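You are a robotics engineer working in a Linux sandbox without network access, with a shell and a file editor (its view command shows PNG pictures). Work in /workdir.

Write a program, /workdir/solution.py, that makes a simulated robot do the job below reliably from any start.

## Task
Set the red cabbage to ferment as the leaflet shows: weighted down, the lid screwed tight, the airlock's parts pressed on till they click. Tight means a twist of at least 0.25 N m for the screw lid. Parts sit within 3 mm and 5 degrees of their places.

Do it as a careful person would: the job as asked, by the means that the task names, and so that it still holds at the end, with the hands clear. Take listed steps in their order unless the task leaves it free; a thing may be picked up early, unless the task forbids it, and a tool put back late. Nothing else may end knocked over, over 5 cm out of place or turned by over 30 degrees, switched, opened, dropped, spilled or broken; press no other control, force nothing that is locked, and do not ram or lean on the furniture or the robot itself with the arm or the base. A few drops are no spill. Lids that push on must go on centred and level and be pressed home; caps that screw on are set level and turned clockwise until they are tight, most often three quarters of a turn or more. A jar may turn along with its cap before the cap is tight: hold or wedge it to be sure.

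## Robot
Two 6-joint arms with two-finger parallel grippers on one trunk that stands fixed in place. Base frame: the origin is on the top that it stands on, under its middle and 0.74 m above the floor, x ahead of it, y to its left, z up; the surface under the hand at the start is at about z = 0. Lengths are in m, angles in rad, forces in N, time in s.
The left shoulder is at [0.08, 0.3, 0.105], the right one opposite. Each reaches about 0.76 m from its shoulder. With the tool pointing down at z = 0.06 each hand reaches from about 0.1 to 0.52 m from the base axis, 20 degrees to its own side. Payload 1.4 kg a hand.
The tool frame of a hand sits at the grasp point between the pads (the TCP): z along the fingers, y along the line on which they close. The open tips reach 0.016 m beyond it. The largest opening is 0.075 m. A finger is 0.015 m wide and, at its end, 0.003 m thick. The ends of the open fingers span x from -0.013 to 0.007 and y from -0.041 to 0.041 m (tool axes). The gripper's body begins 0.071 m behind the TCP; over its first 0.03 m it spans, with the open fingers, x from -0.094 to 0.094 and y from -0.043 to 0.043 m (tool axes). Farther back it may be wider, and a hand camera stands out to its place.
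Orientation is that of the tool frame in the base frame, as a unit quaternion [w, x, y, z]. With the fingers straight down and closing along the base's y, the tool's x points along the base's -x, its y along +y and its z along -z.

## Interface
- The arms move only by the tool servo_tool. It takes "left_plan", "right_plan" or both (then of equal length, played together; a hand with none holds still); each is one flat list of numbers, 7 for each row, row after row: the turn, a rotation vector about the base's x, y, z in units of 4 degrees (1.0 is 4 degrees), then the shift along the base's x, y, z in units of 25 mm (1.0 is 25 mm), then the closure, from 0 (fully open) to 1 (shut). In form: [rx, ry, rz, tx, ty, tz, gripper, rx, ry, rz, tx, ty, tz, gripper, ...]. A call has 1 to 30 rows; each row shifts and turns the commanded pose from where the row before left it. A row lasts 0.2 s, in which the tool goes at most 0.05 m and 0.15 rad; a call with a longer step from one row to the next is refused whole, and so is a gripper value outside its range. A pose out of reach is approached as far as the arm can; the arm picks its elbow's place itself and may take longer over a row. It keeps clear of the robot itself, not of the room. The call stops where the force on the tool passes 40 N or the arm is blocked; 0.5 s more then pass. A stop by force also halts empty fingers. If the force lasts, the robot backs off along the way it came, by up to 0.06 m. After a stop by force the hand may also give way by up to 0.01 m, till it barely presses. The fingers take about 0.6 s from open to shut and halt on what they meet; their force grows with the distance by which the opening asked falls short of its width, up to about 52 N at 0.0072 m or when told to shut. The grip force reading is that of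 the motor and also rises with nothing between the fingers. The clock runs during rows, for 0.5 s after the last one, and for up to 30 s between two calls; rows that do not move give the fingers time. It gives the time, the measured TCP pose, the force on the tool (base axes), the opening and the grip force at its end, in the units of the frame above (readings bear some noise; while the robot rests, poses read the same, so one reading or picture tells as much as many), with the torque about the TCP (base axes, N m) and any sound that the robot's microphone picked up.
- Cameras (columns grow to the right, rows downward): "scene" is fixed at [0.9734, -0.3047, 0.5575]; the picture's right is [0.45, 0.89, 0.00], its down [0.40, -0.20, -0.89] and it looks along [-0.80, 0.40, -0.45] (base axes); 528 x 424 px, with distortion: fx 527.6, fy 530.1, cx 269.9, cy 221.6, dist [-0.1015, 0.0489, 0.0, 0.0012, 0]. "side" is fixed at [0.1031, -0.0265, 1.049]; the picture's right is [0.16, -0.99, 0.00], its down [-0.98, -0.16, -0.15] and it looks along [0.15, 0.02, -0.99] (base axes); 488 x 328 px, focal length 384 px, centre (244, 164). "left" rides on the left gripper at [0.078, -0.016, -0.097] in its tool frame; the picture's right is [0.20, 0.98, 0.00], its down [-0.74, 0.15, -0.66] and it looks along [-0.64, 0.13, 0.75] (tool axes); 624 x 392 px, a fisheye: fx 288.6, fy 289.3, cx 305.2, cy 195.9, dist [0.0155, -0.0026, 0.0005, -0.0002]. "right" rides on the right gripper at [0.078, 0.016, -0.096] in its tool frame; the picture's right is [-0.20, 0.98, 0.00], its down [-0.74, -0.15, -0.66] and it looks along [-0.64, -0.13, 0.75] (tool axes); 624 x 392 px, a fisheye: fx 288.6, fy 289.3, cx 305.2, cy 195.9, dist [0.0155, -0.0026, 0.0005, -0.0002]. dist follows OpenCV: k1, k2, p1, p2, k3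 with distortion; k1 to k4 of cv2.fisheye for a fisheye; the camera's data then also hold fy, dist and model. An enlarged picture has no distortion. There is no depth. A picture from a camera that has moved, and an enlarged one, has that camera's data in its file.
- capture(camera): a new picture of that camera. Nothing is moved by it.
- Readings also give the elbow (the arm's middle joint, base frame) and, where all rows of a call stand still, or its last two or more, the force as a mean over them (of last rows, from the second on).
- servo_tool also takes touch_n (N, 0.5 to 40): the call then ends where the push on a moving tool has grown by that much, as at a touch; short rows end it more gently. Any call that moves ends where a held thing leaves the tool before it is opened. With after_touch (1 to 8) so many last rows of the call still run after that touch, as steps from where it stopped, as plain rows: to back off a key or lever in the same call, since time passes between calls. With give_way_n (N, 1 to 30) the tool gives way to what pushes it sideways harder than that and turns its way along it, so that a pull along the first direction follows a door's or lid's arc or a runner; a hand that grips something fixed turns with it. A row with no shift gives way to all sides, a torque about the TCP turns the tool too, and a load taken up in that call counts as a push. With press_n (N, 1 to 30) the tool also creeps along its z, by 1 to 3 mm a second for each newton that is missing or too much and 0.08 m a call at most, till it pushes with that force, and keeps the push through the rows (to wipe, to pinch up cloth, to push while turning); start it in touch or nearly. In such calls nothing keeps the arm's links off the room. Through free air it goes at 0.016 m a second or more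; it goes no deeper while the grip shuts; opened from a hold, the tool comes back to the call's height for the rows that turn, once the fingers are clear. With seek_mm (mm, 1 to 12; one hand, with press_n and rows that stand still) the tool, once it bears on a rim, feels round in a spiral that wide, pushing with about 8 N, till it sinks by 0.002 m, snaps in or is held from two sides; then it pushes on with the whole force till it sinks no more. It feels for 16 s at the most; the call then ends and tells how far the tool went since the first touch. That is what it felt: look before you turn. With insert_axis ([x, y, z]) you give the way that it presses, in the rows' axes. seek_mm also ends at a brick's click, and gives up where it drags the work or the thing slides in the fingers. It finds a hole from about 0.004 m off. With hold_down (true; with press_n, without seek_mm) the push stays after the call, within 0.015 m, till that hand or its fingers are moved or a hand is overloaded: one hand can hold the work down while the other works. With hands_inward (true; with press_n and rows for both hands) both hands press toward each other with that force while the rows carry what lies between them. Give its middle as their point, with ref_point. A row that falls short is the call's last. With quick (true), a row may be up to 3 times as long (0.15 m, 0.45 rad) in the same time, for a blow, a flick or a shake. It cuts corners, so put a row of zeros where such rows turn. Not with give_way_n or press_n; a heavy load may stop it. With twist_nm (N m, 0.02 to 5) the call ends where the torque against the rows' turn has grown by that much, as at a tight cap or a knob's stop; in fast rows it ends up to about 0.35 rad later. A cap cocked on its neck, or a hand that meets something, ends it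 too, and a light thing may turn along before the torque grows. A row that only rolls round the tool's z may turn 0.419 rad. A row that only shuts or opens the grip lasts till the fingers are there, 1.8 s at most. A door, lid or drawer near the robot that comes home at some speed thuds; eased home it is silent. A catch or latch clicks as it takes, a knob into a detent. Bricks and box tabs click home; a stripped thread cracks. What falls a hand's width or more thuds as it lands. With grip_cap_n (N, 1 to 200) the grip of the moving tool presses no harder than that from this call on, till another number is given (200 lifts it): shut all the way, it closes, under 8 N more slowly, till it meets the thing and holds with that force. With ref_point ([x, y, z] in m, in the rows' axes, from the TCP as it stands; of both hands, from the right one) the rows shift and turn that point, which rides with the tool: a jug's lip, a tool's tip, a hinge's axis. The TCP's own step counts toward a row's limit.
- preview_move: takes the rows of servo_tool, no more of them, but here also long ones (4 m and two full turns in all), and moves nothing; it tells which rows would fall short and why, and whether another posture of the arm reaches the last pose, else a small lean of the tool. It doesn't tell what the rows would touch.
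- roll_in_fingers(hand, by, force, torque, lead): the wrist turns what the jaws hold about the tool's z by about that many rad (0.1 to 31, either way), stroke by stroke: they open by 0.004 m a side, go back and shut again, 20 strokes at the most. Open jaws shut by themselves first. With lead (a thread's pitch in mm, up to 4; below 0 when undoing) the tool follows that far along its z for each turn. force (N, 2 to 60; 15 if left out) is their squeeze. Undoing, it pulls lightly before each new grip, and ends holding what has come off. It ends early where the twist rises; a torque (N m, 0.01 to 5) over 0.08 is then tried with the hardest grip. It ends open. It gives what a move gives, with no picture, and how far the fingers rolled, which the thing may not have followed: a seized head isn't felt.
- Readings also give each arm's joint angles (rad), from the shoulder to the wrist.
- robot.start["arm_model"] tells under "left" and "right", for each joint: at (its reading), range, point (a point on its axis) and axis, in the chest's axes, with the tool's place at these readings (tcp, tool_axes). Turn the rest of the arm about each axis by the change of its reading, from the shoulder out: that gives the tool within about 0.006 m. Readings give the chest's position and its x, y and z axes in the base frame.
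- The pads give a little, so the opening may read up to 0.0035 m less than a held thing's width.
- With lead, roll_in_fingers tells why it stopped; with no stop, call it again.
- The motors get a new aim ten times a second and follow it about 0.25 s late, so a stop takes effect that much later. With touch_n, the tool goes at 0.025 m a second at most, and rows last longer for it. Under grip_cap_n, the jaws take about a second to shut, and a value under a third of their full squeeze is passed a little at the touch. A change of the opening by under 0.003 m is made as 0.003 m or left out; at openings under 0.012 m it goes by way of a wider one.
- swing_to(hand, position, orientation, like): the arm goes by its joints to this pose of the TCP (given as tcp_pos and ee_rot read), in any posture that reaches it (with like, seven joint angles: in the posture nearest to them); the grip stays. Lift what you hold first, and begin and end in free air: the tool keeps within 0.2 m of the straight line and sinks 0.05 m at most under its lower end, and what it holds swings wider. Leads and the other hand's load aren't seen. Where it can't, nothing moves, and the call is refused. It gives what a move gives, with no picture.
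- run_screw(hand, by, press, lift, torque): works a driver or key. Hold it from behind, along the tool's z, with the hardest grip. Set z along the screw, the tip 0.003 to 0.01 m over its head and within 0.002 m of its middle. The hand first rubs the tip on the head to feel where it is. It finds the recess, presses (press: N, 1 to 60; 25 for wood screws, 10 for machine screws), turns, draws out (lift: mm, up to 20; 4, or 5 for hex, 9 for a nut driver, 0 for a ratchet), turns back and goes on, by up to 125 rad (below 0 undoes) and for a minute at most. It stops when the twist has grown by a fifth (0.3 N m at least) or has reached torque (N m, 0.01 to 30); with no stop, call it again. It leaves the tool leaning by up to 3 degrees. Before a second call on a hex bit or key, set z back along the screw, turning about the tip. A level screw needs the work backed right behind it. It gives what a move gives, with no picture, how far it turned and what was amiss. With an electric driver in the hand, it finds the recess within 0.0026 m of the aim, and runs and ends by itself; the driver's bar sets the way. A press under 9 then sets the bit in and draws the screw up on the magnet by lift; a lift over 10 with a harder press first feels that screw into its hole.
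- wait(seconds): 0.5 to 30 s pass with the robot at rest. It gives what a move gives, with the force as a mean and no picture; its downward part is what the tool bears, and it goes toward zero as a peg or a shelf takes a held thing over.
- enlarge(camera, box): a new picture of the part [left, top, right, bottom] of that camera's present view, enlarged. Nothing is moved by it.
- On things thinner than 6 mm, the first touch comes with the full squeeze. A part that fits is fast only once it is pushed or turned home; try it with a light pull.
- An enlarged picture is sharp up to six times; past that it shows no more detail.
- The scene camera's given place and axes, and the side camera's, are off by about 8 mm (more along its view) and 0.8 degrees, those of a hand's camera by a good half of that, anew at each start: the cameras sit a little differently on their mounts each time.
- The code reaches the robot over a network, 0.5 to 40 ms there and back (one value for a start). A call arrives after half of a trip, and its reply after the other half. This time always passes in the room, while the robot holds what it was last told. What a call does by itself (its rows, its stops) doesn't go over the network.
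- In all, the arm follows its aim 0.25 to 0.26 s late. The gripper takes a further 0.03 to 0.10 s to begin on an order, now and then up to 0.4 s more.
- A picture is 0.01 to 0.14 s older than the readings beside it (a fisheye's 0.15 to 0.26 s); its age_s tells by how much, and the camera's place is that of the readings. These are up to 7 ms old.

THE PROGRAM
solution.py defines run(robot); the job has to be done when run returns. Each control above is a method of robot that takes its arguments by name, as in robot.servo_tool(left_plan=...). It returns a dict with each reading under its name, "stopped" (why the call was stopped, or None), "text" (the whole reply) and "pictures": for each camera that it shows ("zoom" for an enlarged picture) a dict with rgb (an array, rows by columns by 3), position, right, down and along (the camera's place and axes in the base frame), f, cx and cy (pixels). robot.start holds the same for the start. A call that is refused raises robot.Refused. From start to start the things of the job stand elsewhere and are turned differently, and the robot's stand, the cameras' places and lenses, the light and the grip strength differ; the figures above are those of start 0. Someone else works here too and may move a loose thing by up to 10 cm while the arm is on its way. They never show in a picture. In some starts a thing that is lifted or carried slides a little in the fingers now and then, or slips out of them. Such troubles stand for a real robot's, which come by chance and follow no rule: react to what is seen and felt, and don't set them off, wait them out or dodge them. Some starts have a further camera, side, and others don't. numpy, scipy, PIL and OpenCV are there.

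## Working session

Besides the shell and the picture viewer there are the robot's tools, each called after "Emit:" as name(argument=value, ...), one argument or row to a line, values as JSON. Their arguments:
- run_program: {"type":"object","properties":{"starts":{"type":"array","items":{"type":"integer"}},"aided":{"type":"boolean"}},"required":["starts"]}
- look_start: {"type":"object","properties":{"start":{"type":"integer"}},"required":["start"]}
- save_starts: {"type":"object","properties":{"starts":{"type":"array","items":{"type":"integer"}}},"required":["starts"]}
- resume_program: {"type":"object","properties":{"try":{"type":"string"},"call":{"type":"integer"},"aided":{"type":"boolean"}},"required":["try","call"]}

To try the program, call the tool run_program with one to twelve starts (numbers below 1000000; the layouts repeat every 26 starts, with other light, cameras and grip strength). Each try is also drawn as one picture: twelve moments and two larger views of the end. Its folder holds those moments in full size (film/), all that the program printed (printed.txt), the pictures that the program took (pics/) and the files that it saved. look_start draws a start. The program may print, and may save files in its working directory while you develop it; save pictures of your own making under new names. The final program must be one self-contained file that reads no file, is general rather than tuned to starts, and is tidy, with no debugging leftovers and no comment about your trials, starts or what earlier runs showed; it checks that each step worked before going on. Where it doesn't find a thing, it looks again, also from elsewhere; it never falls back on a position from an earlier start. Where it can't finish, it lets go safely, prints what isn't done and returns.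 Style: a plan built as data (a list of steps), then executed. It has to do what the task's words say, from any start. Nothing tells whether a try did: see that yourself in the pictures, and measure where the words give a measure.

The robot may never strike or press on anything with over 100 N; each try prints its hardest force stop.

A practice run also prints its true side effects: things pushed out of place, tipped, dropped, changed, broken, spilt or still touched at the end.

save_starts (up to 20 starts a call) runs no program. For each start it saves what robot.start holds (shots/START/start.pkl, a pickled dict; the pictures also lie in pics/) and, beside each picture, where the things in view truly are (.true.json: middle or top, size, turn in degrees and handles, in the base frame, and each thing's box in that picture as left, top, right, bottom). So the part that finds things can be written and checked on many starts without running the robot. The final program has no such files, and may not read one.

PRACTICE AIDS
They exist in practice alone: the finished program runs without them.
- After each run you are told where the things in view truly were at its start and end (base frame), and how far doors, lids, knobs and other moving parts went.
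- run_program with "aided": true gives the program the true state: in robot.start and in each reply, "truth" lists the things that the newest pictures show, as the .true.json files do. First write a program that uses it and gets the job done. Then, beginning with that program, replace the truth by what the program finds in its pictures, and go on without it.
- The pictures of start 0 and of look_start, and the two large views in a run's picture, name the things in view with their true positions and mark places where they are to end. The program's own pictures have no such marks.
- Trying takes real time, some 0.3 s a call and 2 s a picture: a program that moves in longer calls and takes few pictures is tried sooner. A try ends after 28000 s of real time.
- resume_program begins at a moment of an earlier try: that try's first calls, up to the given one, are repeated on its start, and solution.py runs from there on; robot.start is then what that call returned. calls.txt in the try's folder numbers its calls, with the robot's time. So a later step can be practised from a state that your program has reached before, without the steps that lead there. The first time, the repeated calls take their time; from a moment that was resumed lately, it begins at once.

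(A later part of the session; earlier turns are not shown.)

Emit:
run_program(
  starts=[3,12,8,15,22,17,18,2,21,11],
  aided=true,
)

```text
start 3: the program ran to its end; ended at 338 s after 301 calls; force stops 0; side effects: kraut ring is still touched; picture: runs/019_start3/film.png
truly, at the start (base frame, m): red cabbage jar middle [0.257, 0.047, 0.092], turned -89.0 degrees; press plate middle [0.331, 0.163, 0.034], turned -89.0 degrees; stoneware weight middle [0.347, 0.271, 0.02], turned -89.0 degrees; stoneware weight middle [0.262, 0.27, 0.02], turned -89.0 degrees; silicone gasket middle [0.181, 0.161, 0.017], turned -89.0 degrees; month ring middle [0.17, 0.271, 0.017], turned -89.0 degrees; airlock float middle [0.236, -0.253, 0.028], turned -89.0 degrees; screw lid middle [0.33, -0.206, 0.034], turned -89.0 degrees; rubber bung middle [0.156, -0.178, 0.039], turned -89.0 degrees; airlock cup middle [0.157, -0.235, 0.056], turned -89.0 degrees; airlock cap middle [0.23, -0.172, 0.018], turned -89.0 degrees; airlock block middle [0.156, -0.208, 0.026], turned -89.0 degrees; blue t-shirt middle [0.249, -0.528, 0.044], its own corners (two of the hem, then the upper outer ends) [[0.258, -0.622, 0.003], [0.231, -0.518, 0.002], [0.378, -0.609, 0.012], [0.19, -0.597, 0.001]], the middle of its top edge [0.282, -0.418, 0.005], 12% lying open; cabbage leaflet middle [0.553, 0.035, 0.133], turned -99.0 degrees; folded blue t-shirt middle [0.567, -0.511, 0.009], turned -1.0 degrees; folded blue t-shirt middle [0.572, -0.528, 0.029], turned 1.0 degrees
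truly, at the end (base frame, m): red cabbage jar middle [0.257, 0.046, 0.092], turned -87.0 degrees; press plate middle [0.257, 0.046, 0.146], turned -112.0 degrees; stoneware weight middle [0.257, 0.047, 0.151], turned -133.0 degrees; stoneware weight middle [0.256, 0.046, 0.136], turned -143.0 degrees; silicone gasket middle [0.258, 0.046, 0.17], turned -135.0 degrees; month ring middle [0.171, 0.271, 0.017], turned -88.0 degrees; airlock float middle [0.236, -0.253, 0.028], turned -89.0 degrees; screw lid middle [0.257, 0.046, 0.181], turned -171.0 degrees; rubber bung middle [0.156, -0.178, 0.039], turned -89.0 degrees; airlock cup middle [0.157, -0.235, 0.056], turned -89.0 degrees; airlock cap middle [0.23, -0.172, 0.018], turned -89.0 degrees; airlock block middle [0.156, -0.208, 0.026], turned -89.0 degrees; beech work board middle [0.258, 0.015, 0.006], turned -89.0 degrees; blue t-shirt middle [0.249, -0.528, 0.044], its own corners (two of the hem, then the upper outer ends) [[0.258, -0.622, 0.003], [0.231, -0.518, 0.002], [0.378, -0.609, 0.012], [0.19, -0.597, 0.001]], the middle of its top edge [0.282, -0.418, 0.005], 12% lying open; cabbage leaflet middle [0.553, 0.035, 0.133], turned -99.0 degrees
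 can: row 1 (row 1: the arm would meet the robot's body; short by 0.026 m and 0.0 rad)"]
!! SETBACK in offer the left hand cannot reach
!! SETBACK in carry_out the left hand cannot reach
Setback with the ring: the left hand cannot reach
== retire after #299 left cpu 49
== put_back after #299 ring cpu 49
  #300 t335/898 l n5 d[-0.5  0.  38.7] r[-0.  -0.1 -0.1] -> [168.2 272.4  29.7] w54.1/14 F[-0.6 -0.5  0. ] T[0.0, 0.05, 0.03]   ["left hand out of reach, approached as far as the arm can: row 1 (row 1: the arm would meet the robot's body; short by 0.027 m and 0.0 rad)"]
!! SETBACK in put_back the left hand cannot reach
The left hand could not withdraw: the left hand cannot reach
== retire after #300 right cpu 49
  #301 t338/902 r n10 d[  21.9 -128.1  -31. ] r[-17.6   2.2 -24.4] -> [ 220.7 -261.8  210.3] w75.0/0 F[0.8 1.8 3.5] T[0.03, 0.09, -0.05]   
Not done: ring, bung, cup, float, cap
-------------------------------------------------------------------------------------------------------------------------------------------------------------------------------------------------------------------------------------------------------------------------------------------------------------------------------------------------------------------------------------------------------------------------------------------------------------------------------------------------------------------------------------------------------------------------------------------------------------------------------------------------------------------------------------------------------------------------------------------------------------------------------------------------------------------------------------------------------------------------------------------------------------------------------------------------------------------------------------------------------------------------------------------------------------------------------------------------------------------------------------------------------------------------------------------------------------------------------------------------------------------------------------------------------------------------------------------------------------------------------------------------------------------------------------------------------------------------------------------------------------------------------------------------------------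---------------------------------------------------------------------------------------------------

start 12: the program ran to its end; ended at 388 s after 334 calls; force stops 1, the hardest at 44 N; side effects: kraut board is still touched; picture: runs/019_start12/film.png
truly, at the start (base frame, m): red cabbage jar middle [0.27, 0.05, 0.092], turned -86.0 degrees; press plate middle [0.337, 0.169, 0.034], turned -86.0 degrees; stoneware weight middle [0.347, 0.278, 0.02], turned -86.0 degrees; stoneware weight middle [0.263, 0.273, 0.02], turned -86.0 degrees; silicone gasket middle [0.188, 0.16, 0.017], turned -86.0 degrees; month ring middle [0.171, 0.269, 0.017], turned -86.0 degrees; airlock float middle [0.264, -0.251, 0.028], turned -86.0 degrees; screw lid middle [0.356, -0.199, 0.034], turned -86.0 degrees; rubber bung middle [0.181, -0.181, 0.039], turned -86.0 degrees; airlock cup middle [0.184, -0.237, 0.056], turned -86.0 degrees; airlock cap middle [0.254, -0.171, 0.018], turned -86.0 degrees; airlock block middle [0.183, -0.211, 0.026], turned -86.0 degrees; blue t-shirt middle [0.249, -0.528, 0.044], its own corners (two of the hem, then the upper outer ends) [[0.258, -0.622, 0.003], [0.231, -0.518, 0.002], [0.378, -0.609, 0.012], [0.19, -0.597, 0.001]], the middle of its top edge [0.282, -0.418, 0.005], 12% lying open; cabbage leaflet middle [0.579, -0.069, 0.133], turned -88.0 degrees; folded blue t-shirt middle [0.567, -0.511, 0.009], turned -1.0 degrees; folded blue t-shirt middle [0.572, -0.528, 0.029], turned 1.0 degrees
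truly, at the end (base frame, m): red cabbage jar middle [0.271, 0.049, 0.092], turned -85.0 degrees; press plate middle [0.27, 0.048, 0.145], turned -110.0 degrees; stoneware weight middle [0.27, 0.048, 0.151], turned -131.0 degrees; stoneware weight middle [0.27, 0.047, 0.136], turned -140.0 degrees; silicone gasket middle [0.27, 0.049, 0.17], turned -115.0 degrees; month ring middle [0.171, 0.269, 0.017], turned -86.0 degrees; airlock float middle [0.265, -0.251, 0.028], turned -86.0 degrees; screw lid middle [0.271, 0.049, 0.181], turned -170.0 degrees; rubber bung middle [0.181, -0.181, 0.039], turned -86.0 degrees; airlock cup middle [0.184, -0.237, 0.056], turned -86.0 degrees; airlock cap middle [0.254, -0.171, 0.018], turned -86.0 degrees; airlock block middle [0.183, -0.211, 0.026], turned -86.0 degrees; beech work board middle [0.272, 0.018, 0.006], turned -86.0 degrees; blue t-shirt middle [0.249, -0.528, 0.044], its own corners (two of the hem, then the upper outer ends) [[0.258, -0.622, 0.003], [0.231, -0.518, 0.002], [0.378, -0.609, 0.012], [0.19, -0.597, 0.001]], the middle of its top edge [0.282, -0.418, 0.005], 12% lying open; cabbage leaflet middle [0.579, -0.069, 0.133], turned -88.0 degrees
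 robot's body; short by 0.024 m and 0.0 rad)", 'stops so far: 1, the hardest at 44 N']
!! SETBACK in take the left hand cannot reach
!! SETBACK in carry_out the left hand cannot reach
Setback with the ring: the left hand cannot reach
== retire after #332 left cpu 65
  #333 t385/1099 l n27 d[ 52.5 -11.  180.4] r[ 21.    3.1 -66.7] -> [173.2 265.9  35.8] w74.3/0 F[-1.5 -1.  13.9] T[0.38, 0.33, 0.12]   ["left hand out of reach, approached as far as the arm can: row 1 (row 1: the arm would meet the robot's body; short by 0.026 m and 0.0 rad)", 'stops so far: 1, the hardest at 44 N']
The left hand could not withdraw: the left hand cannot reach
== retire after #333 right cpu 65
  #334 t388/1110 r n10 d[  20.2 -133.5  -32.7] r[-17.6   2.1 -24.1] -> [ 218.8 -255.2  212.6] w75.0/0 F[1.5 2.3 4.2] T[0.06, 0.1, -0.03]   ['stops so far: 1, the hardest at 44 N']
Not done: ring, bung, cup, float, cap
-------------------------------------------------------------------------------------------------------------------------------------------------------------------------------------------------------------------------------------------------------------------------------------------------------------------------------------------------------------------------------------------------------------------------------------------------------------------------------------------------------------------------------------------------------------------------------------------------------------------------------------------------------------------------------------------------------------------------------------------------------------------------------------------------------------------------------------------------------------------------------------------------------------------------------------------------------------------------------------------------------------------------------------------------------------------------------------------------------------------------------------------------------------------------------------------------------------------------------------------------------------------------------------------------------------------------------------------------------------------------------------------------------------------------------------------------------------------------------------------------------------------------------------------------------------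---------------------------------------------------------------------------------------------------

start 8: the program ran to its end; ended at 378 s after 315 calls; force stops 0; side effects: none; picture: runs/019_start8/film.png
truly, at the start (base frame, m): red cabbage jar middle [0.28, 0.054, 0.092], turned -92.0 degrees; press plate middle [0.36, 0.166, 0.034], turned -92.0 degrees; stoneware weight middle [0.381, 0.274, 0.02], turned -92.0 degrees; stoneware weight middle [0.296, 0.277, 0.02], turned -92.0 degrees; silicone gasket middle [0.21, 0.172, 0.017], turned -92.0 degrees; month ring middle [0.204, 0.282, 0.017], turned -92.0 degrees; airlock float middle [0.244, -0.245, 0.028], turned -92.0 degrees; screw lid middle [0.341, -0.202, 0.034], turned -92.0 degrees; rubber bung middle [0.168, -0.166, 0.039], turned -92.0 degrees; airlock cup middle [0.166, -0.223, 0.056], turned -92.0 degrees; airlock cap middle [0.242, -0.164, 0.018], turned -92.0 degrees; airlock block middle [0.167, -0.196, 0.026], turned -92.0 degrees; blue t-shirt middle [0.249, -0.528, 0.044], its own corners (two of the hem, then the upper outer ends) [[0.258, -0.622, 0.003], [0.231, -0.518, 0.002], [0.378, -0.609, 0.012], [0.19, -0.597, 0.001]], the middle of its top edge [0.282, -0.418, 0.005], 12% lying open; cabbage leaflet middle [0.553, 0.032, 0.133], turned -87.0 degrees; folded blue t-shirt middle [0.567, -0.511, 0.009], turned -1.0 degrees; folded blue t-shirt middle [0.572, -0.528, 0.029], turned 1.0 degrees
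truly, at the end (base frame, m): red cabbage jar middle [0.28, 0.054, 0.092], turned -92.0 degrees; press plate middle [0.28, 0.056, 0.146], turned -117.0 degrees; stoneware weight middle [0.281, 0.056, 0.151], turned -135.0 degrees; stoneware weight middle [0.281, 0.055, 0.136], turned -134.0 degrees; silicone gasket middle [0.28, 0.054, 0.17], turned -70.0 degrees; month ring middle [0.281, 0.055, 0.184], turned -170.0 degrees; airlock float middle [0.244, -0.245, 0.028], turned -92.0 degrees; screw lid middle [0.28, 0.054, 0.181], turned 145.0 degrees; rubber bung middle [0.167, -0.163, 0.039], turned -74.0 degrees; airlock cup middle [0.166, -0.22, 0.056], turned -91.0 degrees; airlock cap middle [0.242, -0.164, 0.018], turned -92.0 degrees; airlock block middle [0.167, -0.193, 0.026], turned -91.0 degrees; blue t-shirt middle [0.249, -0.528, 0.044], its own corners (two of the hem, then the upper outer ends) [[0.258, -0.622, 0.003], [0.231, -0.518, 0.002], [0.378, -0.609, 0.012], [0.19, -0.597, 0.001]], the middle of its top edge [0.282, -0.418, 0.005], 12% lying open; beech work board middle [0.279, 0.022, 0.006], turned -92.0 degrees; cabbage leaflet middle [0.553, 0.032, 0.133], turned -87.0 degrees
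= put_back after #309 bung cpu 44
  #310 t364/951 r n3 d[-2.1  2.  -0.5] r[0.8 0.4 0.4] -> [ 156.6 -152.5   99.4] w19.2/30 F[-0.3  2.8  1.7] T[-0.04, -0.06, 0.01]   
  #311 t366/956 r n8 d[  0.    1.1 -38.3] r[0.5 0.3 0.1] -> [ 156.9 -153.1   61.2] w19.2/29 F[-1.4 -0.1  3.1] T[-0.04, -0.02, -0.04]   
  #312 t367/960 r n1 d[0. 0. 0.] r[0. 0. 0.] -> [ 157.1 -152.9   60.4] w44.4/0 F[-0.4  0.   2.1] T[-0.1, -0.06, 0.0]   
  #313 t374/967 r n30 d[ 57.1 -89.9 150.2] r[-14.8   9.8  48.6] -> [ 210.  -243.   209.5] w44.4/0 F[-2.1  0.8  0.3] T[-0.04, 0.04, -0.04]   
  #314 t375/968 r n5 d[  8.2 -12.    1.4] r[-0.9 -0.7  6.7] -> [ 218.7 -255.4  210.3] w44.4/0 F[-0.5  1.5 -1. ] T[-0.09, 0.12, -0.06]   
== retire after #314 left cpu 44
  #315 t378/971 l n9 d[ 58.3  63.1 -29. ] r[18.7  3.9  3. ] -> [219.1 266.  205.3] w74.9/0 F[ 1.5 -1.2  1.7] T[-0.09, -0.05, 0.01]   
Not done: bung, cup, float, cap
-------------------------------------------------------------------------------------------------------------------------------------------------------------------------------------------------------------------------------------------------------------------------------------------------------------------------------------------------------------------------------------------------------------------------------------------------------------------------------------------------------------------------------------------------------------------------------------------------------------------------------------------------------------------------------------------------------------------------------------------------------------------------------------------------------------------------------------------------------------------------------------------------------------------------------------------------------------------------------------------------------------------------------------------------------------------------------------------------------------------------------------------------------------------------------------------------------------------------------------------------------------------------------------------------------------------------------------------------------------------------------------------------------------------------------------------------------------------------------------------------------------------------------------------------------------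---------------------------------------------------------------------------------------------------

start 15: the program ran to its end; ended at 460 s after 376 calls; force stops 2, the hardest at 42 N; side effects: none; picture: runs/019_start15/film.png
truly, at the start (base frame, m): red cabbage jar middle [0.282, 0.052, 0.092], turned -88.0 degrees; press plate middle [0.352, 0.17, 0.034], turned -88.0 degrees; stoneware weight middle [0.365, 0.278, 0.02], turned -88.0 degrees; stoneware weight middle [0.28, 0.275, 0.02], turned -88.0 degrees; silicone gasket middle [0.202, 0.163, 0.017], turned -88.0 degrees; month ring middle [0.188, 0.273, 0.017], turned -88.0 degrees; airlock float middle [0.269, -0.249, 0.028], turned -88.0 degrees; screw lid middle [0.362, -0.199, 0.034], turned -88.0 degrees; rubber bung middle [0.187, -0.176, 0.039], turned -88.0 degrees; airlock cup middle [0.189, -0.233, 0.056], turned -88.0 degrees; airlock cap middle [0.261, -0.168, 0.018], turned -88.0 degrees; airlock block middle [0.188, -0.206, 0.026], turned -88.0 degrees; blue t-shirt middle [0.249, -0.528, 0.044], its own corners (two of the hem, then the upper outer ends) [[0.258, -0.622, 0.003], [0.231, -0.518, 0.002], [0.378, -0.609, 0.012], [0.19, -0.597, 0.001]], the middle of its top edge [0.282, -0.418, 0.005], 12% lying open; cabbage leaflet middle [0.595, -0.073, 0.133], turned -89.0 degrees; folded blue t-shirt middle [0.567, -0.511, 0.009], turned -1.0 degrees; folded blue t-shirt middle [0.572, -0.528, 0.029], turned 1.0 degrees
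truly, at the end (base frame, m): red cabbage jar middle [0.283, 0.049, 0.092], turned -90.0 degrees; press plate middle [0.283, 0.049, 0.146], turned -108.0 degrees; stoneware weight middle [0.283, 0.049, 0.151], turned -138.0 degrees; stoneware weight middle [0.283, 0.049, 0.136], turned -130.0 degrees; silicone gasket middle [0.283, 0.049, 0.17], turned -111.0 degrees; month ring middle [0.283, 0.048, 0.184], turned -157.0 degrees; airlock float middle [0.269, -0.244, 0.028], turned -88.0 degrees; screw lid middle [0.283, 0.049, 0.181], turned 173.0 degrees; rubber bung middle [0.19, -0.188, 0.052], turned -129.0 degrees; airlock cup middle [0.19, -0.227, 0.056], turned -88.0 degrees; airlock cap middle [0.261, -0.164, 0.018], turned -88.0 degrees; airlock block middle [0.189, -0.199, 0.026], turned -89.0 degrees; blue t-shirt middle [0.249, -0.528, 0.044], its own corners (two of the hem, then the upper outer ends) [[0.258, -0.622, 0.003], [0.231, -0.518, 0.002], [0.378, -0.609, 0.012], [0.19, -0.597, 0.001]], the middle of its top edge [0.282, -0.418, 0.005], 12% lying open; beech work board middle [0.284, 0.025, 0.006], turned -88.0 degrees; cabbage leaflet middle [0.595, -0.073, 0.133], turned -89.0 degrees
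.6 -22.3] r[-2.1 -3.1  0.3] -> [ 182.2 -183.9   63.1] w23.3/26 F[ 0.5 -0.3 10.3] T[0.02, 0.12, 0.03]   ['stops so far: 4, the hardest at 42 N']
  #373 t448/1418 r n1 d[0. 0. 0.] r[0. 0. 0.] -> [ 182.8 -178.7   60.5] w44.3/0 F[ 0.4 -1.2  2.2] T[-0.09, -0.03, 0.08]   ['stops so far: 4, the hardest at 42 N']
  #374 t455/1426 r n30 d[ 30.5 -44.3 146.9] r[-3.7  9.3 62.5] -> [ 210.6 -221.7  206.6] w44.3/0 F[1.1 1.6 2.2] T[-0.06, 0.02, -0.04]   ['stops so far: 4, the hardest at 42 N']
  #375 t457/1429 r n11 d[ 11.1 -31.9   2.3] r[-3.1 -0.6 25.7] -> [ 221.2 -254.7  208.2] w44.3/0 F[-2.2  1.5 -3.3] T[-0.01, 0.03, -0.09]   ['stops so far: 4, the hardest at 42 N']
== retire after #375 left cpu 49
  #376 t460/1432 l n11 d[ 69.1  69.6 -30.7] r[20.   2.   4.1] -> [222.9 256.5 214.1] w74.8/0 F[2.3 0.7 3.2] T[-0.04, 0.11, 0.02]   ['stops so far: 4, the hardest at 42 N']
Not done: bung, cup, float, cap
-------------------------------------------------------------------------------------------------------------------------------------------------------------------------------------------------------------------------------------------------------------------------------------------------------------------------------------------------------------------------------------------------------------------------------------------------------------------------------------------------------------------------------------------------------------------------------------------------------------------------------------------------------------------------------------------------------------------------------------------------------------------------------------------------------------------------------------------------------------------------------------------------------------------------------------------------------------------------------------------------------------------------------------------------------------------------------------------------------------------------------------------------------------------------------------------------------------------------------------------------------------------------------------------------------------------------------------------------------------------------------------------------------------------------------------------------------------------------------------------------------------------------------------------------------------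---------------------------------------------------------------------------------------------------

start 22: the program ran to its end; ended at 12 s after 8 calls; force stops 0; side effects: none; picture: runs/019_start22/film.png
truly, at the start (base frame, m): red cabbage jar middle [0.279, 0.082, 0.092], turned -88.0 degrees; press plate middle [0.351, 0.199, 0.034], turned -88.0 degrees; stoneware weight middle [0.364, 0.307, 0.02], turned -88.0 degrees; stoneware weight middle [0.279, 0.305, 0.02], turned -88.0 degrees; silicone gasket middle [0.201, 0.194, 0.017], turned -88.0 degrees; month ring middle [0.187, 0.304, 0.017], turned -88.0 degrees; airlock float middle [0.264, -0.219, 0.028], turned -88.0 degrees; screw lid middle [0.357, -0.17, 0.034], turned -88.0 degrees; rubber bung middle [0.183, -0.146, 0.039], turned -88.0 degrees; airlock cup middle [0.184, -0.203, 0.056], turned -88.0 degrees; airlock cap middle [0.256, -0.138, 0.018], turned -88.0 degrees; blue t-shirt middle [0.299, -0.478, 0.044], its own corners (two of the hem, then the upper outer ends) [[0.308, -0.572, 0.003], [0.281, -0.468, 0.002], [0.428, -0.559, 0.012], [0.24, -0.547, 0.001]], the middle of its top edge [0.332, -0.368, 0.005], 12% lying open; airlock block middle [0.184, -0.176, 0.026], turned -88.0 degrees; beech work board middle [0.28, 0.05, 0.006], turned -88.0 degrees; folded blue t-shirt middle [0.617, -0.461, 0.009], turned -1.0 degrees; folded blue t-shirt middle [0.622, -0.478, 0.029], turned 1.0 degrees
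truly, at the end (base frame, m): red cabbage jar middle [0.279, 0.082, 0.092], turned -88.0 degrees; press plate middle [0.351, 0.199, 0.034], turned -88.0 degrees; stoneware weight middle [0.364, 0.307, 0.02], turned -88.0 degrees; stoneware weight middle [0.279, 0.305, 0.02], turned -88.0 degrees; silicone gasket middle [0.201, 0.194, 0.017], turned -88.0 degrees; month ring middle [0.187, 0.304, 0.017], turned -88.0 degrees; airlock float middle [0.264, -0.219, 0.028], turned -88.0 degrees; screw lid middle [0.357, -0.17, 0.034], turned -88.0 degrees; rubber bung middle [0.183, -0.146, 0.039], turned -88.0 degrees; airlock cup middle [0.184, -0.203, 0.056], turned -88.0 degrees; airlock cap middle [0.256, -0.138, 0.018], turned -88.0 degrees; blue t-shirt middle [0.299, -0.478, 0.044], its own corners (two of the hem, then the upper outer ends) [[0.308, -0.572, 0.003], [0.281, -0.468, 0.002], [0.428, -0.559, 0.012], [0.24, -0.547, 0.001]], the middle of its top edge [0.332, -0.368, 0.005], 12% lying open; airlock block middle [0.184, -0.176, 0.026], turned -88.0 degrees; beech work board middle [0.28, 0.05, 0.006], turned -88.0 degrees; folded blue t-shirt middle [0.617, -0.461, 0.009], turned -1.0 degrees; folded blue t-shirt middle [0.622, -0.478, 0.029], turned 1.0 degrees
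for the hand
== carry_out after #7 plate cpu 4
!! SETBACK in carry_out no free way for the hand
Setback with the plate: no free way for the hand
== carry_out after #7 plate cpu 5
!! SETBACK in carry_out no free way for the hand
Setback with the plate: no free way for the hand
== carry_out after #7 plate cpu 5
!! SETBACK in carry_out no free way for the hand
Setback with the plate: no free way for the hand
== carry_out after #7 plate cpu 6
!! SETBACK in carry_out no free way for the hand
Setback with the plate: no free way for the hand
== retire after #7 left cpu 6
  #8 t12/39 l n3 d[ 6.9 -4.7  1.9] r[ 1.7 -0.9 -1. ] -> [224.7 255.5 211.1] w75.0/0 F[-1.7  0.3 -3.9] T[0.01, 0.08, -0.04]   ['head pan, tilt: [0.08, 0.995]']
== retire after #8 right cpu 6
The right hand could not withdraw: no free way for the hand
Not done: plate, weight 1, weight 2, gasket, lid, ring, bung, cup, float, cap
-------------------------------------------------------------------------------------------------------------------------------------------------------------------------------------------------------------------------------------------------------------------------------------------------------------------------------------------------------------------------------------------------------------------------------------------------------------------------------------------------------------------------------------------------------------------------------------------------------------------------------------------------------------------------------------------------------------------------------------------------------------------------------------------------------------------------------------------------------------------------------------------------------------------------------------------------------------------------------------------------------------------------------------------------------------------------------------------------------------------------------------------------------------------------------------------------------------------------------------------------------------------------------------------------------------------------------------------------------------------------------------------------------------------------------------------------------------------------------------------------------------------------------------------------------------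---------------------------------------------------------------------------------------------------

start 17: the program ran to its end; ended at 516 s after 428 calls; force stops 0; side effects: none; picture: runs/019_start17/film.png
truly, at the start (base frame, m): red cabbage jar middle [0.294, 0.076, 0.092], turned -87.0 degrees; press plate middle [0.363, 0.195, 0.034], turned -87.0 degrees; stoneware weight middle [0.374, 0.303, 0.02], turned -87.0 degrees; stoneware weight middle [0.289, 0.299, 0.02], turned -87.0 degrees; silicone gasket middle [0.213, 0.187, 0.017], turned -87.0 degrees; month ring middle [0.197, 0.296, 0.017], turned -87.0 degrees; airlock float middle [0.284, -0.225, 0.028], turned -87.0 degrees; screw lid middle [0.377, -0.174, 0.034], turned -87.0 degrees; rubber bung middle [0.201, -0.153, 0.039], turned -87.0 degrees; airlock cup middle [0.204, -0.21, 0.056], turned -87.0 degrees; airlock cap middle [0.275, -0.144, 0.018], turned -87.0 degrees; blue t-shirt middle [0.299, -0.428, 0.044], its own corners (two of the hem, then the upper outer ends) [[0.308, -0.522, 0.003], [0.281, -0.418, 0.002], [0.428, -0.509, 0.012], [0.24, -0.497, 0.001]], the middle of its top edge [0.332, -0.318, 0.005], 12% lying open; airlock block middle [0.203, -0.183, 0.026], turned -87.0 degrees; cabbage leaflet middle [0.599, 0.104, 0.133], turned -93.0 degrees; folded blue t-shirt middle [0.622, -0.428, 0.029], turned 1.0 degrees; folded blue t-shirt middle [0.617, -0.411, 0.009], turned -1.0 degrees
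truly, at the end (base frame, m): red cabbage jar middle [0.294, 0.074, 0.092], turned -84.0 degrees; press plate middle [0.295, 0.075, 0.146], turned -109.0 degrees; stoneware weight middle [0.296, 0.075, 0.151], turned -128.0 degrees; stoneware weight middle [0.295, 0.076, 0.136], turned -127.0 degrees; silicone gasket middle [0.295, 0.074, 0.17], turned -119.0 degrees; month ring middle [0.294, 0.075, 0.184], turned -164.0 degrees; airlock float middle [0.294, 0.073, 0.247], turned -32.0 degrees; screw lid middle [0.294, 0.074, 0.181], turned -174.0 degrees; rubber bung middle [0.294, 0.074, 0.202], turned 7.0 degrees; airlock cup middle [0.294, 0.074, 0.231], turned -26.0 degrees; airlock cap middle [0.294, 0.074, 0.264], turned -149.0 degrees; airlock block middle [0.205, -0.179, 0.026], turned -87.0 degrees; blue t-shirt middle [0.299, -0.428, 0.044], its own corners (two of the hem, then the upper outer ends) [[0.308, -0.522, 0.003], [0.281, -0.418, 0.002], [0.428, -0.509, 0.012], [0.24, -0.497, 0.001]], the middle of its top edge [0.332, -0.318, 0.005], 12% lying open; beech work board middle [0.295, 0.044, 0.006], turned -87.0 degrees; cabbage leaflet middle [0.599, 0.104, 0.133], turned -93.0 degrees
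-0.5][0.4 0.2 0.5] at[294.5  70.8 194.5] lean[0.4 0.2] err[ 0.7 -3.1 -0. ] truetilt 0 yaw -26.0
    @425 l cap ok s0.75 x1 tw[-0.3  0.4  1.3][ 0.9  0.1 -0.2] at[295.1  70.6 258.7] lean[ 0.7 -0.4] err[ 1.2 -3.4  0.6] truetilt 0 yaw -149.0
    @426 r cup ok s0.60 x1 tw[ 0.6 -0.2 -0.3][-0.5  0.1  0.2] at[294.4  70.6 194.5] lean[0.4 0.1] err[ 0.7 -3.3 -0. ] truetilt 0 yaw -26.0
    @426 r cap ok s0.91 x1 tw[ 0.1 -0.1  0.7][ 0.1 -0.1 -0.5] at[294.9  70.7 258.7] lean[ 0.5 -0.2] err[ 1.  -3.4  0.6] truetilt 0 yaw -149.0
   SEAT cap True [0.3 0.1 0.6]
== retire after #426 right cpu 58
  #427 t513/1394 r n17 d[ -69.1 -330.   -97. ] r[-25.2   6.8 -15.4] -> [ 220.7 -256.6  209.8] w53.1/0 F[1.1 0.8 2.1] T[0.06, 0.07, -0.04]   
== retire after #427 left cpu 58
  #428 t516/1397 l n11 d[ 62.1  55.8 -30.4] r[20.3  3.7 -0.4] -> [218.5 260.7 213.8] w75.0/0 F[ 2.  -1.9  3.6] T[-0.05, 0.12, 0.02]   
Done.
-------------------------------------------------------------------------------------------------------------------------------------------------------------------------------------------------------------------------------------------------------------------------------------------------------------------------------------------------------------------------------------------------------------------------------------------------------------------------------------------------------------------------------------------------------------------------------------------------------------------------------------------------------------------------------------------------------------------------------------------------------------------------------------------------------------------------------------------------------------------------------------------------------------------------------------------------------------------------------------------------------------------------------------------------------------------------------------------------------------------------------------------------------------------------------------------------------------------------------------------------------------------------------------------------------------------------------------------------------------------------------------------------------------------------------------------------------------------------------------------------------------------------------------------------------------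---------------------------------------------------------------------------------------------------

start 18: the program ran to its end; ended at 593 s after 460 calls; force stops 1, the hardest at 40 N; side effects: none; picture: runs/019_start18/film.png
truly, at the start (base frame, m): red cabbage jar middle [0.368, 0.057, 0.092], turned -89.0 degrees; press plate middle [0.442, 0.173, 0.034], turned -89.0 degrees; stoneware weight middle [0.457, 0.281, 0.02], turned -89.0 degrees; stoneware weight middle [0.372, 0.28, 0.02], turned -89.0 degrees; silicone gasket middle [0.292, 0.171, 0.017], turned -89.0 degrees; month ring middle [0.28, 0.281, 0.017], turned -89.0 degrees; airlock float middle [0.348, -0.243, 0.028], turned -89.0 degrees; screw lid middle [0.442, -0.196, 0.034], turned -89.0 degrees; rubber bung middle [0.267, -0.169, 0.039], turned -89.0 degrees; airlock cup middle [0.268, -0.226, 0.056], turned -89.0 degrees; airlock cap middle [0.341, -0.162, 0.018], turned -89.0 degrees; airlock block middle [0.268, -0.199, 0.026], turned -89.0 degrees; blue t-shirt middle [0.299, -0.528, 0.044], its own corners (two of the hem, then the upper outer ends) [[0.308, -0.622, 0.003], [0.281, -0.518, 0.002], [0.428, -0.609, 0.012], [0.24, -0.597, 0.001]], the middle of its top edge [0.332, -0.418, 0.005], 12% lying open; beech work board middle [0.369, 0.025, 0.006], turned -89.0 degrees; cabbage leaflet middle [0.63, -0.049, 0.133], turned -87.0 degrees; folded blue t-shirt middle [0.617, -0.511, 0.009], turned -1.0 degrees
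truly, at the end (base frame, m): red cabbage jar middle [0.367, 0.057, 0.092], turned -88.0 degrees; press plate middle [0.366, 0.058, 0.146], turned -109.0 degrees; stoneware weight middle [0.367, 0.059, 0.136], turned -124.0 degrees; stoneware weight middle [0.366, 0.059, 0.151], turned -124.0 degrees; silicone gasket middle [0.366, 0.057, 0.17], turned -78.0 degrees; month ring middle [0.367, 0.058, 0.184], turned -128.0 degrees; airlock float middle [0.367, 0.058, 0.247], turned -29.0 degrees; screw lid middle [0.367, 0.057, 0.181], turned 180.0 degrees; rubber bung middle [0.367, 0.057, 0.202], turned 7.0 degrees; airlock cup middle [0.367, 0.057, 0.231], turned -38.0 degrees; airlock cap middle [0.367, 0.057, 0.264], turned -7.0 degrees; airlock block middle [0.271, -0.196, 0.026], turned -88.0 degrees; blue t-shirt middle [0.299, -0.528, 0.044], its own corners (two of the hem, then the upper outer ends) [[0.308, -0.622, 0.003], [0.281, -0.518, 0.002], [0.428, -0.609, 0.012], [0.24, -0.597, 0.001]], the middle of its top edge [0.332, -0.418, 0.005], 12% lying open; beech work board middle [0.369, 0.025, 0.006], turned -89.0 degrees
truetilt 0 yaw -38.0
    @457 l cap ok s0.85 x0 tw[-0.   0.6  0.6][ 0.2 -0.  -0.1] at[367.1  68.  260.2] lean[ 0.1 -0. ] err[ 0.1 11.   2.1] truetilt 0 yaw -7.0
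    @458 r cup ok s0.55 x0 tw[ 0.3 -0.  -1. ][ 0.2 -0.  -0.2] at[366.6  68.2 195.7] lean[ 0.2 -0.1] err[-0.3 11.2  1.2] truetilt 0 yaw -38.0
    @458 r cap ok s0.87 x0 tw[ 0.2 -0.   0.1][ 0.  -0.  -0.1] at[366.9  68.2 260.2] lean[0.1 0. ] err[-0.1 11.2  2.1] truetilt 0 yaw -7.0
   SEAT cap True [0.5 0.1 0.1]
== retire after #458 right cpu 72
  #459 t591/1577 r n21 d[-139.  -331.1  -99. ] r[-26.9   8.2  -9.9] -> [ 219.2 -270.5  212. ] w52.9/0 F[1.4 3.1 2.7] T[0.02, 0.05, -0.05]   ['stops so far: 1, the hardest at 40 N']
== retire after #459 left cpu 72
  #460 t593/1579 l n7 d[-14.6  53.8 -31.1] r[16.6  4.5  1.4] -> [221.8 255.6 204.3] w75.0/0 F[-1.1 -2.2  2.1] T[-0.04, 0.05, 0.02]   ['stops so far: 1, the hardest at 40 N']
Done.
----------------------------------------------------------------------------------------------------------------------------------------------------------------------------------------------------------------------------------------------------------------------------------------------------------------------------------------------------------------------------------------------------------------------------------------------------------------------------------------------------------------------------------------------------------------------------------------------------------------------------------------------------------------------------------------------------------------------------------------------------------------------------------------------------------------------------------------------------------------------------------------------------------------------------------------------------------------------------------------------------------------------------------------------------------------------------------------------------------------------------------------------------------------------------------------------------------------------------------------------------------------------------------------------------------------------------------------------------------------------------------------------------------------------------------------------------------------------------------------------------------------------------------------------------------------------------------------------------------------------------------------------------------------

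start 2: the program ran to its end; ended at 508 s after 416 calls; force stops 1, the hardest at 41 N; side effects: none; picture: runs/019_start2/film.png
truly, at the start (base frame, m): red cabbage jar middle [0.362, 0.07, 0.092], turned -90.0 degrees; press plate middle [0.437, 0.186, 0.034], turned -90.0 degrees; stoneware weight middle [0.453, 0.294, 0.02], turned -90.0 degrees; stoneware weight middle [0.368, 0.293, 0.02], turned -90.0 degrees; silicone gasket middle [0.287, 0.185, 0.017], turned -90.0 degrees; month ring middle [0.276, 0.295, 0.017], turned -90.0 degrees; airlock float middle [0.338, -0.23, 0.028], turned -90.0 degrees; screw lid middle [0.433, -0.183, 0.034], turned -90.0 degrees; rubber bung middle [0.259, -0.154, 0.039], turned -90.0 degrees; airlock cup middle [0.259, -0.211, 0.056], turned -90.0 degrees; airlock cap middle [0.333, -0.149, 0.018], turned -90.0 degrees; airlock block middle [0.259, -0.184, 0.026], turned -90.0 degrees; blue t-shirt middle [0.299, -0.478, 0.044], its own corners (two of the hem, then the upper outer ends) [[0.308, -0.572, 0.003], [0.281, -0.468, 0.002], [0.428, -0.559, 0.012], [0.24, -0.547, 0.001]], the middle of its top edge [0.332, -0.368, 0.005], 12% lying open; beech work board middle [0.362, 0.038, 0.006], turned -90.0 degrees; folded blue t-shirt middle [0.617, -0.461, 0.009], turned -1.0 degrees; folded blue t-shirt middle [0.622, -0.478, 0.029], turned 1.0 degrees
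truly, at the end (base frame, m): red cabbage jar middle [0.362, 0.07, 0.092], turned -91.0 degrees; press plate middle [0.363, 0.071, 0.146], turned -110.0 degrees; stoneware weight middle [0.364, 0.071, 0.151], turned -92.0 degrees; stoneware weight middle [0.364, 0.072, 0.136], turned -125.0 degrees; silicone gasket middle [0.362, 0.069, 0.17], turned -95.0 degrees; month ring middle [0.363, 0.07, 0.184], turned -138.0 degrees; airlock float middle [0.313, -0.232, 0.023], turned -86.0 degrees; screw lid middle [0.362, 0.07, 0.181], turned 128.0 degrees; rubber bung middle [0.362, 0.069, 0.202], turned 32.0 degrees; airlock cup middle [0.362, 0.069, 0.231], turned -96.0 degrees; airlock cap middle [0.333, -0.149, 0.018], turned -90.0 degrees; airlock block middle [0.263, -0.183, 0.026], turned -87.0 degrees; blue t-shirt middle [0.299, -0.478, 0.044], its own corners (two of the hem, then the upper outer ends) [[0.308, -0.572, 0.003], [0.281, -0.468, 0.002], [0.428, -0.559, 0.012], [0.24, -0.547, 0.001]], the middle of its top edge [0.332, -0.368, 0.005], 12% lying open; beech work board middle [0.362, 0.039, 0.006], turned -90.0 degrees
.8 -295.3 -243.3] r[ -1.    7.  -48.1] -> [ 333.1 -227.6   91.1] w20.3/12 F[-0.5  1.4  3. ] T[-0.03, 0.1, 0.0]   ['stops so far: 1, the hardest at 41 N']
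  #413 t500/1451 r n8 d[  3.2   1.  -36.2] r[-0.  -0.7 -0.2] -> [ 337.2 -226.7   54.6] w20.3/11 F[-0.1  0.5  3.9] T[-0.01, 0.11, 0.04]   ['stops so far: 1, the hardest at 41 N']
  #414 t501/1453 r n1 d[0. 0. 0.] r[0. 0. 0.] -> [ 336.9 -226.6   54.1] w39.4/0 F[3.8 1.  1.9] T[-0.02, 0.09, 0.0]   ['stops so far: 1, the hardest at 41 N']
  #415 t506/1458 r n19 d[-111.5  -28.6  159.6] r[-23.7  21.5  40.3] -> [ 228.8 -255.5  213.4] w39.4/0 F[-1.5 -0.5 -4.7] T[0.0, -0.09, -0.05]   ['stops so far: 1, the hardest at 41 N']
== retire after #415 left cpu 64
  #416 t508/1461 l n8 d[-12.   52.  -30.4] r[17.4  5.1  2.6] -> [223.8 257.5 215.5] w74.9/0 F[ 1.  -1.7  2.6] T[0.0, 0.09, 0.0]   ['stops so far: 1, the hardest at 41 N']
Not done: float, cap
----------------------------------------------------------------------------------------------------------------------------------------------------------------------------------------------------------------------------------------------------------------------------------------------------------------------------------------------------------------------------------------------------------------------------------------------------------------------------------------------------------------------------------------------------------------------------------------------------------------------------------------------------------------------------------------------------------------------------------------------------------------------------------------------------------------------------------------------------------------------------------------------------------------------------------------------------------------------------------------------------------------------------------------------------------------------------------------------------------------------------------------------------------------------------------------------------------------------------------------------------------------------------------------------------------------------------------------------------------------------------------------------------------------------------------------------------------------------------------------------------------------------------------------------------------------------------------------------------------------------------------------------------------------

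start 21: the program ran to its end; ended at 490 s after 420 calls; force stops 2, the hardest at 40 N; side effects: none; picture: runs/019_start21/film.png
truly, at the start (base frame, m): red cabbage jar middle [0.323, 0.048, 0.092], turned -94.0 degrees; press plate middle [0.406, 0.157, 0.034], turned -94.0 degrees; stoneware weight middle [0.431, 0.264, 0.02], turned -94.0 degrees; stoneware weight middle [0.346, 0.27, 0.02], turned -94.0 degrees; silicone gasket middle [0.257, 0.168, 0.017], turned -94.0 degrees; month ring middle [0.255, 0.278, 0.017], turned -94.0 degrees; airlock float middle [0.277, -0.249, 0.028], turned -94.0 degrees; screw lid middle [0.375, -0.21, 0.034], turned -94.0 degrees; rubber bung middle [0.203, -0.168, 0.039], turned -94.0 degrees; airlock cup middle [0.199, -0.225, 0.056], turned -94.0 degrees; airlock cap middle [0.278, -0.168, 0.018], turned -94.0 degrees; airlock block middle [0.201, -0.198, 0.026], turned -94.0 degrees; blue t-shirt middle [0.299, -0.528, 0.044], its own corners (two of the hem, then the upper outer ends) [[0.308, -0.622, 0.003], [0.281, -0.518, 0.002], [0.428, -0.609, 0.012], [0.24, -0.597, 0.001]], the middle of its top edge [0.332, -0.418, 0.005], 12% lying open; beech work board middle [0.321, 0.016, 0.006], turned -94.0 degrees; cabbage leaflet middle [0.62, 0.042, 0.133], turned -81.0 degrees; folded blue t-shirt middle [0.617, -0.511, 0.009], turned -1.0 degrees
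truly, at the end (base frame, m): red cabbage jar middle [0.32, 0.047, 0.092], turned -98.0 degrees; press plate middle [0.319, 0.047, 0.146], turned -119.0 degrees; stoneware weight middle [0.319, 0.046, 0.151], turned -137.0 degrees; stoneware weight middle [0.319, 0.047, 0.136], turned -112.0 degrees; silicone gasket middle [0.32, 0.046, 0.17], turned -102.0 degrees; month ring middle [0.32, 0.047, 0.184], turned -155.0 degrees; airlock float middle [0.277, -0.249, 0.028], turned -94.0 degrees; screw lid middle [0.32, 0.047, 0.181], turned 136.0 degrees; rubber bung middle [0.319, 0.047, 0.202], turned -13.0 degrees; airlock cup middle [0.2, -0.223, 0.056], turned -95.0 degrees; airlock cap middle [0.278, -0.168, 0.018], turned -94.0 degrees; airlock block middle [0.202, -0.196, 0.026], turned -95.0 degrees; blue t-shirt middle [0.299, -0.528, 0.044], its own corners (two of the hem, then the upper outer ends) [[0.308, -0.622, 0.003], [0.281, -0.518, 0.002], [0.428, -0.609, 0.012], [0.24, -0.597, 0.001]], the middle of its top edge [0.332, -0.418, 0.005], 12% lying open; beech work board middle [0.321, 0.016, 0.006], turned -94.0 degrees
1.6 -25.4] r[-0.1 -0.5 -0. ] -> [ 197.1 -148.    62.9] w38.0/0 F[-1.9  0.1  1.9] T[0.01, 0.11, -0.03]   ['stops so far: 2, the hardest at 40 N']
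  #417 t478/1357 r n1 d[0. 0. 0.] r[0. 0. 0.] -> [ 197.2 -148.4   62.3] w44.0/0 F[0.1 3.4 1.3] T[-0.01, 0.09, 0.01]   ['stops so far: 2, the hardest at 40 N']
  #418 t484/1364 r n30 d[ 15.9 -72.8 151.4] r[-11.1   9.6  59.5] -> [ 213.7 -223.2  214.2] w44.0/0 F[0.5 2.7 3.4] T[-0.05, 0.02, -0.06]   ['stops so far: 2, the hardest at 40 N']
  #419 t487/1367 r n12 d[  6.5 -39.7   3.5] r[-7.  -0.9 27.5] -> [ 219.7 -262.6  217.3] w44.0/0 F[0.9 1.1 3.2] T[-0.07, 0.04, -0.05]   ['stops so far: 2, the hardest at 40 N']
== retire after #419 left cpu 50
  #420 t490/1370 l n11 d[ 36.4  78.1 -29.9] r[21.5  3.9 -1.8] -> [221.8 254.1 216.1] w75.2/0 F[-0.4 -2.4  3.4] T[-0.04, 0.09, 0.06]   ['stops so far: 2, the hardest at 40 N']
Not done: bung, cup, float, cap
----------------------------------------------------------------------------------------------------------------------------------------------------------------------------------------------------------------------------------------------------------------------------------------------------------------------------------------------------------------------------------------------------------------------------------------------------------------------------------------------------------------------------------------------------------------------------------------------------------------------------------------------------------------------------------------------------------------------------------------------------------------------------------------------------------------------------------------------------------------------------------------------------------------------------------------------------------------------------------------------------------------------------------------------------------------------------------------------------------------------------------------------------------------------------------------------------------------------------------------------------------------------------------------------------------------------------------------------------------------------------------------------------------------------------------------------------------------------------------------------------------------------------------------------------------------------------------------------------------------------------------------------------------------

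start 11: the program ran to its end; ended at 656 s after 458 calls; force stops 1, the hardest at 46 N; side effects: none; picture: runs/019_start11/film.png
truly, at the start (base frame, m): red cabbage jar middle [0.306, 0.081, 0.092], turned -91.0 degrees; press plate middle [0.383, 0.195, 0.034], turned -91.0 degrees; stoneware weight middle [0.401, 0.303, 0.02], turned -91.0 degrees; stoneware weight middle [0.316, 0.304, 0.02], turned -91.0 degrees; silicone gasket middle [0.233, 0.197, 0.017], turned -91.0 degrees; month ring middle [0.224, 0.307, 0.017], turned -91.0 degrees; airlock float middle [0.277, -0.219, 0.028], turned -91.0 degrees; screw lid middle [0.372, -0.174, 0.034], turned -91.0 degrees; rubber bung middle [0.199, -0.141, 0.039], turned -91.0 degrees; airlock cup middle [0.198, -0.198, 0.056], turned -91.0 degrees; airlock cap middle [0.273, -0.138, 0.018], turned -91.0 degrees; blue t-shirt middle [0.299, -0.478, 0.044], its own corners (two of the hem, then the upper outer ends) [[0.308, -0.572, 0.003], [0.281, -0.468, 0.002], [0.428, -0.559, 0.012], [0.24, -0.547, 0.001]], the middle of its top edge [0.332, -0.368, 0.005], 12% lying open; airlock block middle [0.198, -0.171, 0.026], turned -91.0 degrees; cabbage leaflet middle [0.584, 0.097, 0.133], turned -90.0 degrees; beech work board middle [0.306, 0.049, 0.006], turned -91.0 degrees; folded blue t-shirt middle [0.617, -0.461, 0.009], turned -1.0 degrees
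truly, at the end (base frame, m): red cabbage jar middle [0.306, 0.082, 0.092], turned -92.0 degrees; press plate middle [0.305, 0.082, 0.146], turned -117.0 degrees; stoneware weight middle [0.306, 0.083, 0.151], turned -146.0 degrees; stoneware weight middle [0.304, 0.082, 0.136], turned -135.0 degrees; silicone gasket middle [0.305, 0.082, 0.17], turned -88.0 degrees; month ring middle [0.305, 0.082, 0.184], turned -173.0 degrees; airlock float middle [0.277, -0.219, 0.028], turned -91.0 degrees; screw lid middle [0.305, 0.082, 0.181], turned 128.0 degrees; rubber bung middle [0.303, 0.082, 0.213], turned -50.0 degrees; airlock cup middle [0.21, -0.202, 0.056], turned -90.0 degrees; airlock cap middle [0.273, -0.137, 0.018], turned -91.0 degrees; airlock block middle [0.21, -0.175, 0.026], turned -90.0 degrees; blue t-shirt middle [0.299, -0.478, 0.044], its own corners (two of the hem, then the upper outer ends) [[0.308, -0.572, 0.003], [0.281, -0.468, 0.002], [0.428, -0.559, 0.012], [0.24, -0.547, 0.001]], the middle of its top edge [0.332, -0.368, 0.005], 12% lying open; beech work board middle [0.306, 0.049, 0.006], turned -91.0 degrees; cabbage leaflet middle [0.584, 0.097, 0.133], turned -90.0 degrees
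 2.4 -1.2  2.9] T[0.03, 0.08, 0.01]   ['stops so far: 1, the hardest at 46 N']
    @454 fingers True [-2.4 -2.6 -3.1]
  #455 t647/1478 l n15 d[-110.4  171.8   18.6] r[-4.1 -6.2 62.2] -> [249.6 447.8 218.7] w74.9/0 F[1.8 0.5 0.1] T[0.06, 0.09, -0.07]   ['stops so far: 1, the hardest at 46 N']
    @456 fingers True [-4.3 -0.7  4.7]
!! SETBACK in carry_out the bung is nowhere to be seen
Setback with the bung: the bung is nowhere to be seen
== retire after #456 right cpu 70
  #457 t652/1485 r n19 d[-20.7 180.5  -9.3] r[-9.8  4.5 85.5] -> [ 219.9 -265.2  207.2] w74.9/0 F[ 0.1 -1.6  0. ] T[0.09, 0.02, -0.02]   ['stops so far: 1, the hardest at 46 N']
== retire after #457 left cpu 70
  #458 t656/1490 l n19 d[ -28.7 -189.5   -9.8] r[ 10.    4.4 -85. ] -> [221.8 257.1 209.5] w74.9/0 F[ 1.9 -0.3  2.9] T[-0.05, 0.07, 0.07]   ['stops so far: 1, the hardest at 46 N']
Not done: bung, cup, float, cap
-------------------------------------------------------------------------------------------------------------------------------------------------------------------------------------------------------------------------------------------------------------------------------------------------------------------------------------------------------------------------------------------------------------------------------------------------------------------------------------------------------------------------------------------------------------------------------------------------------------------------------------------------------------------------------------------------------------------------------------------------------------------------------------------------------------------------------------------------------------------------------------------------------------------------------------------------------------------------------------------------------------------------------------------------------------------------------------------------------------------------------------------------------------------------------------------------------------------------------------------------------------------------------------------------------------------------------------------------------------------------------------------------------------------------------------------------------------------------------------------------------------------------------------------------------------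---------------------------------------------------------------------------------------------------
```

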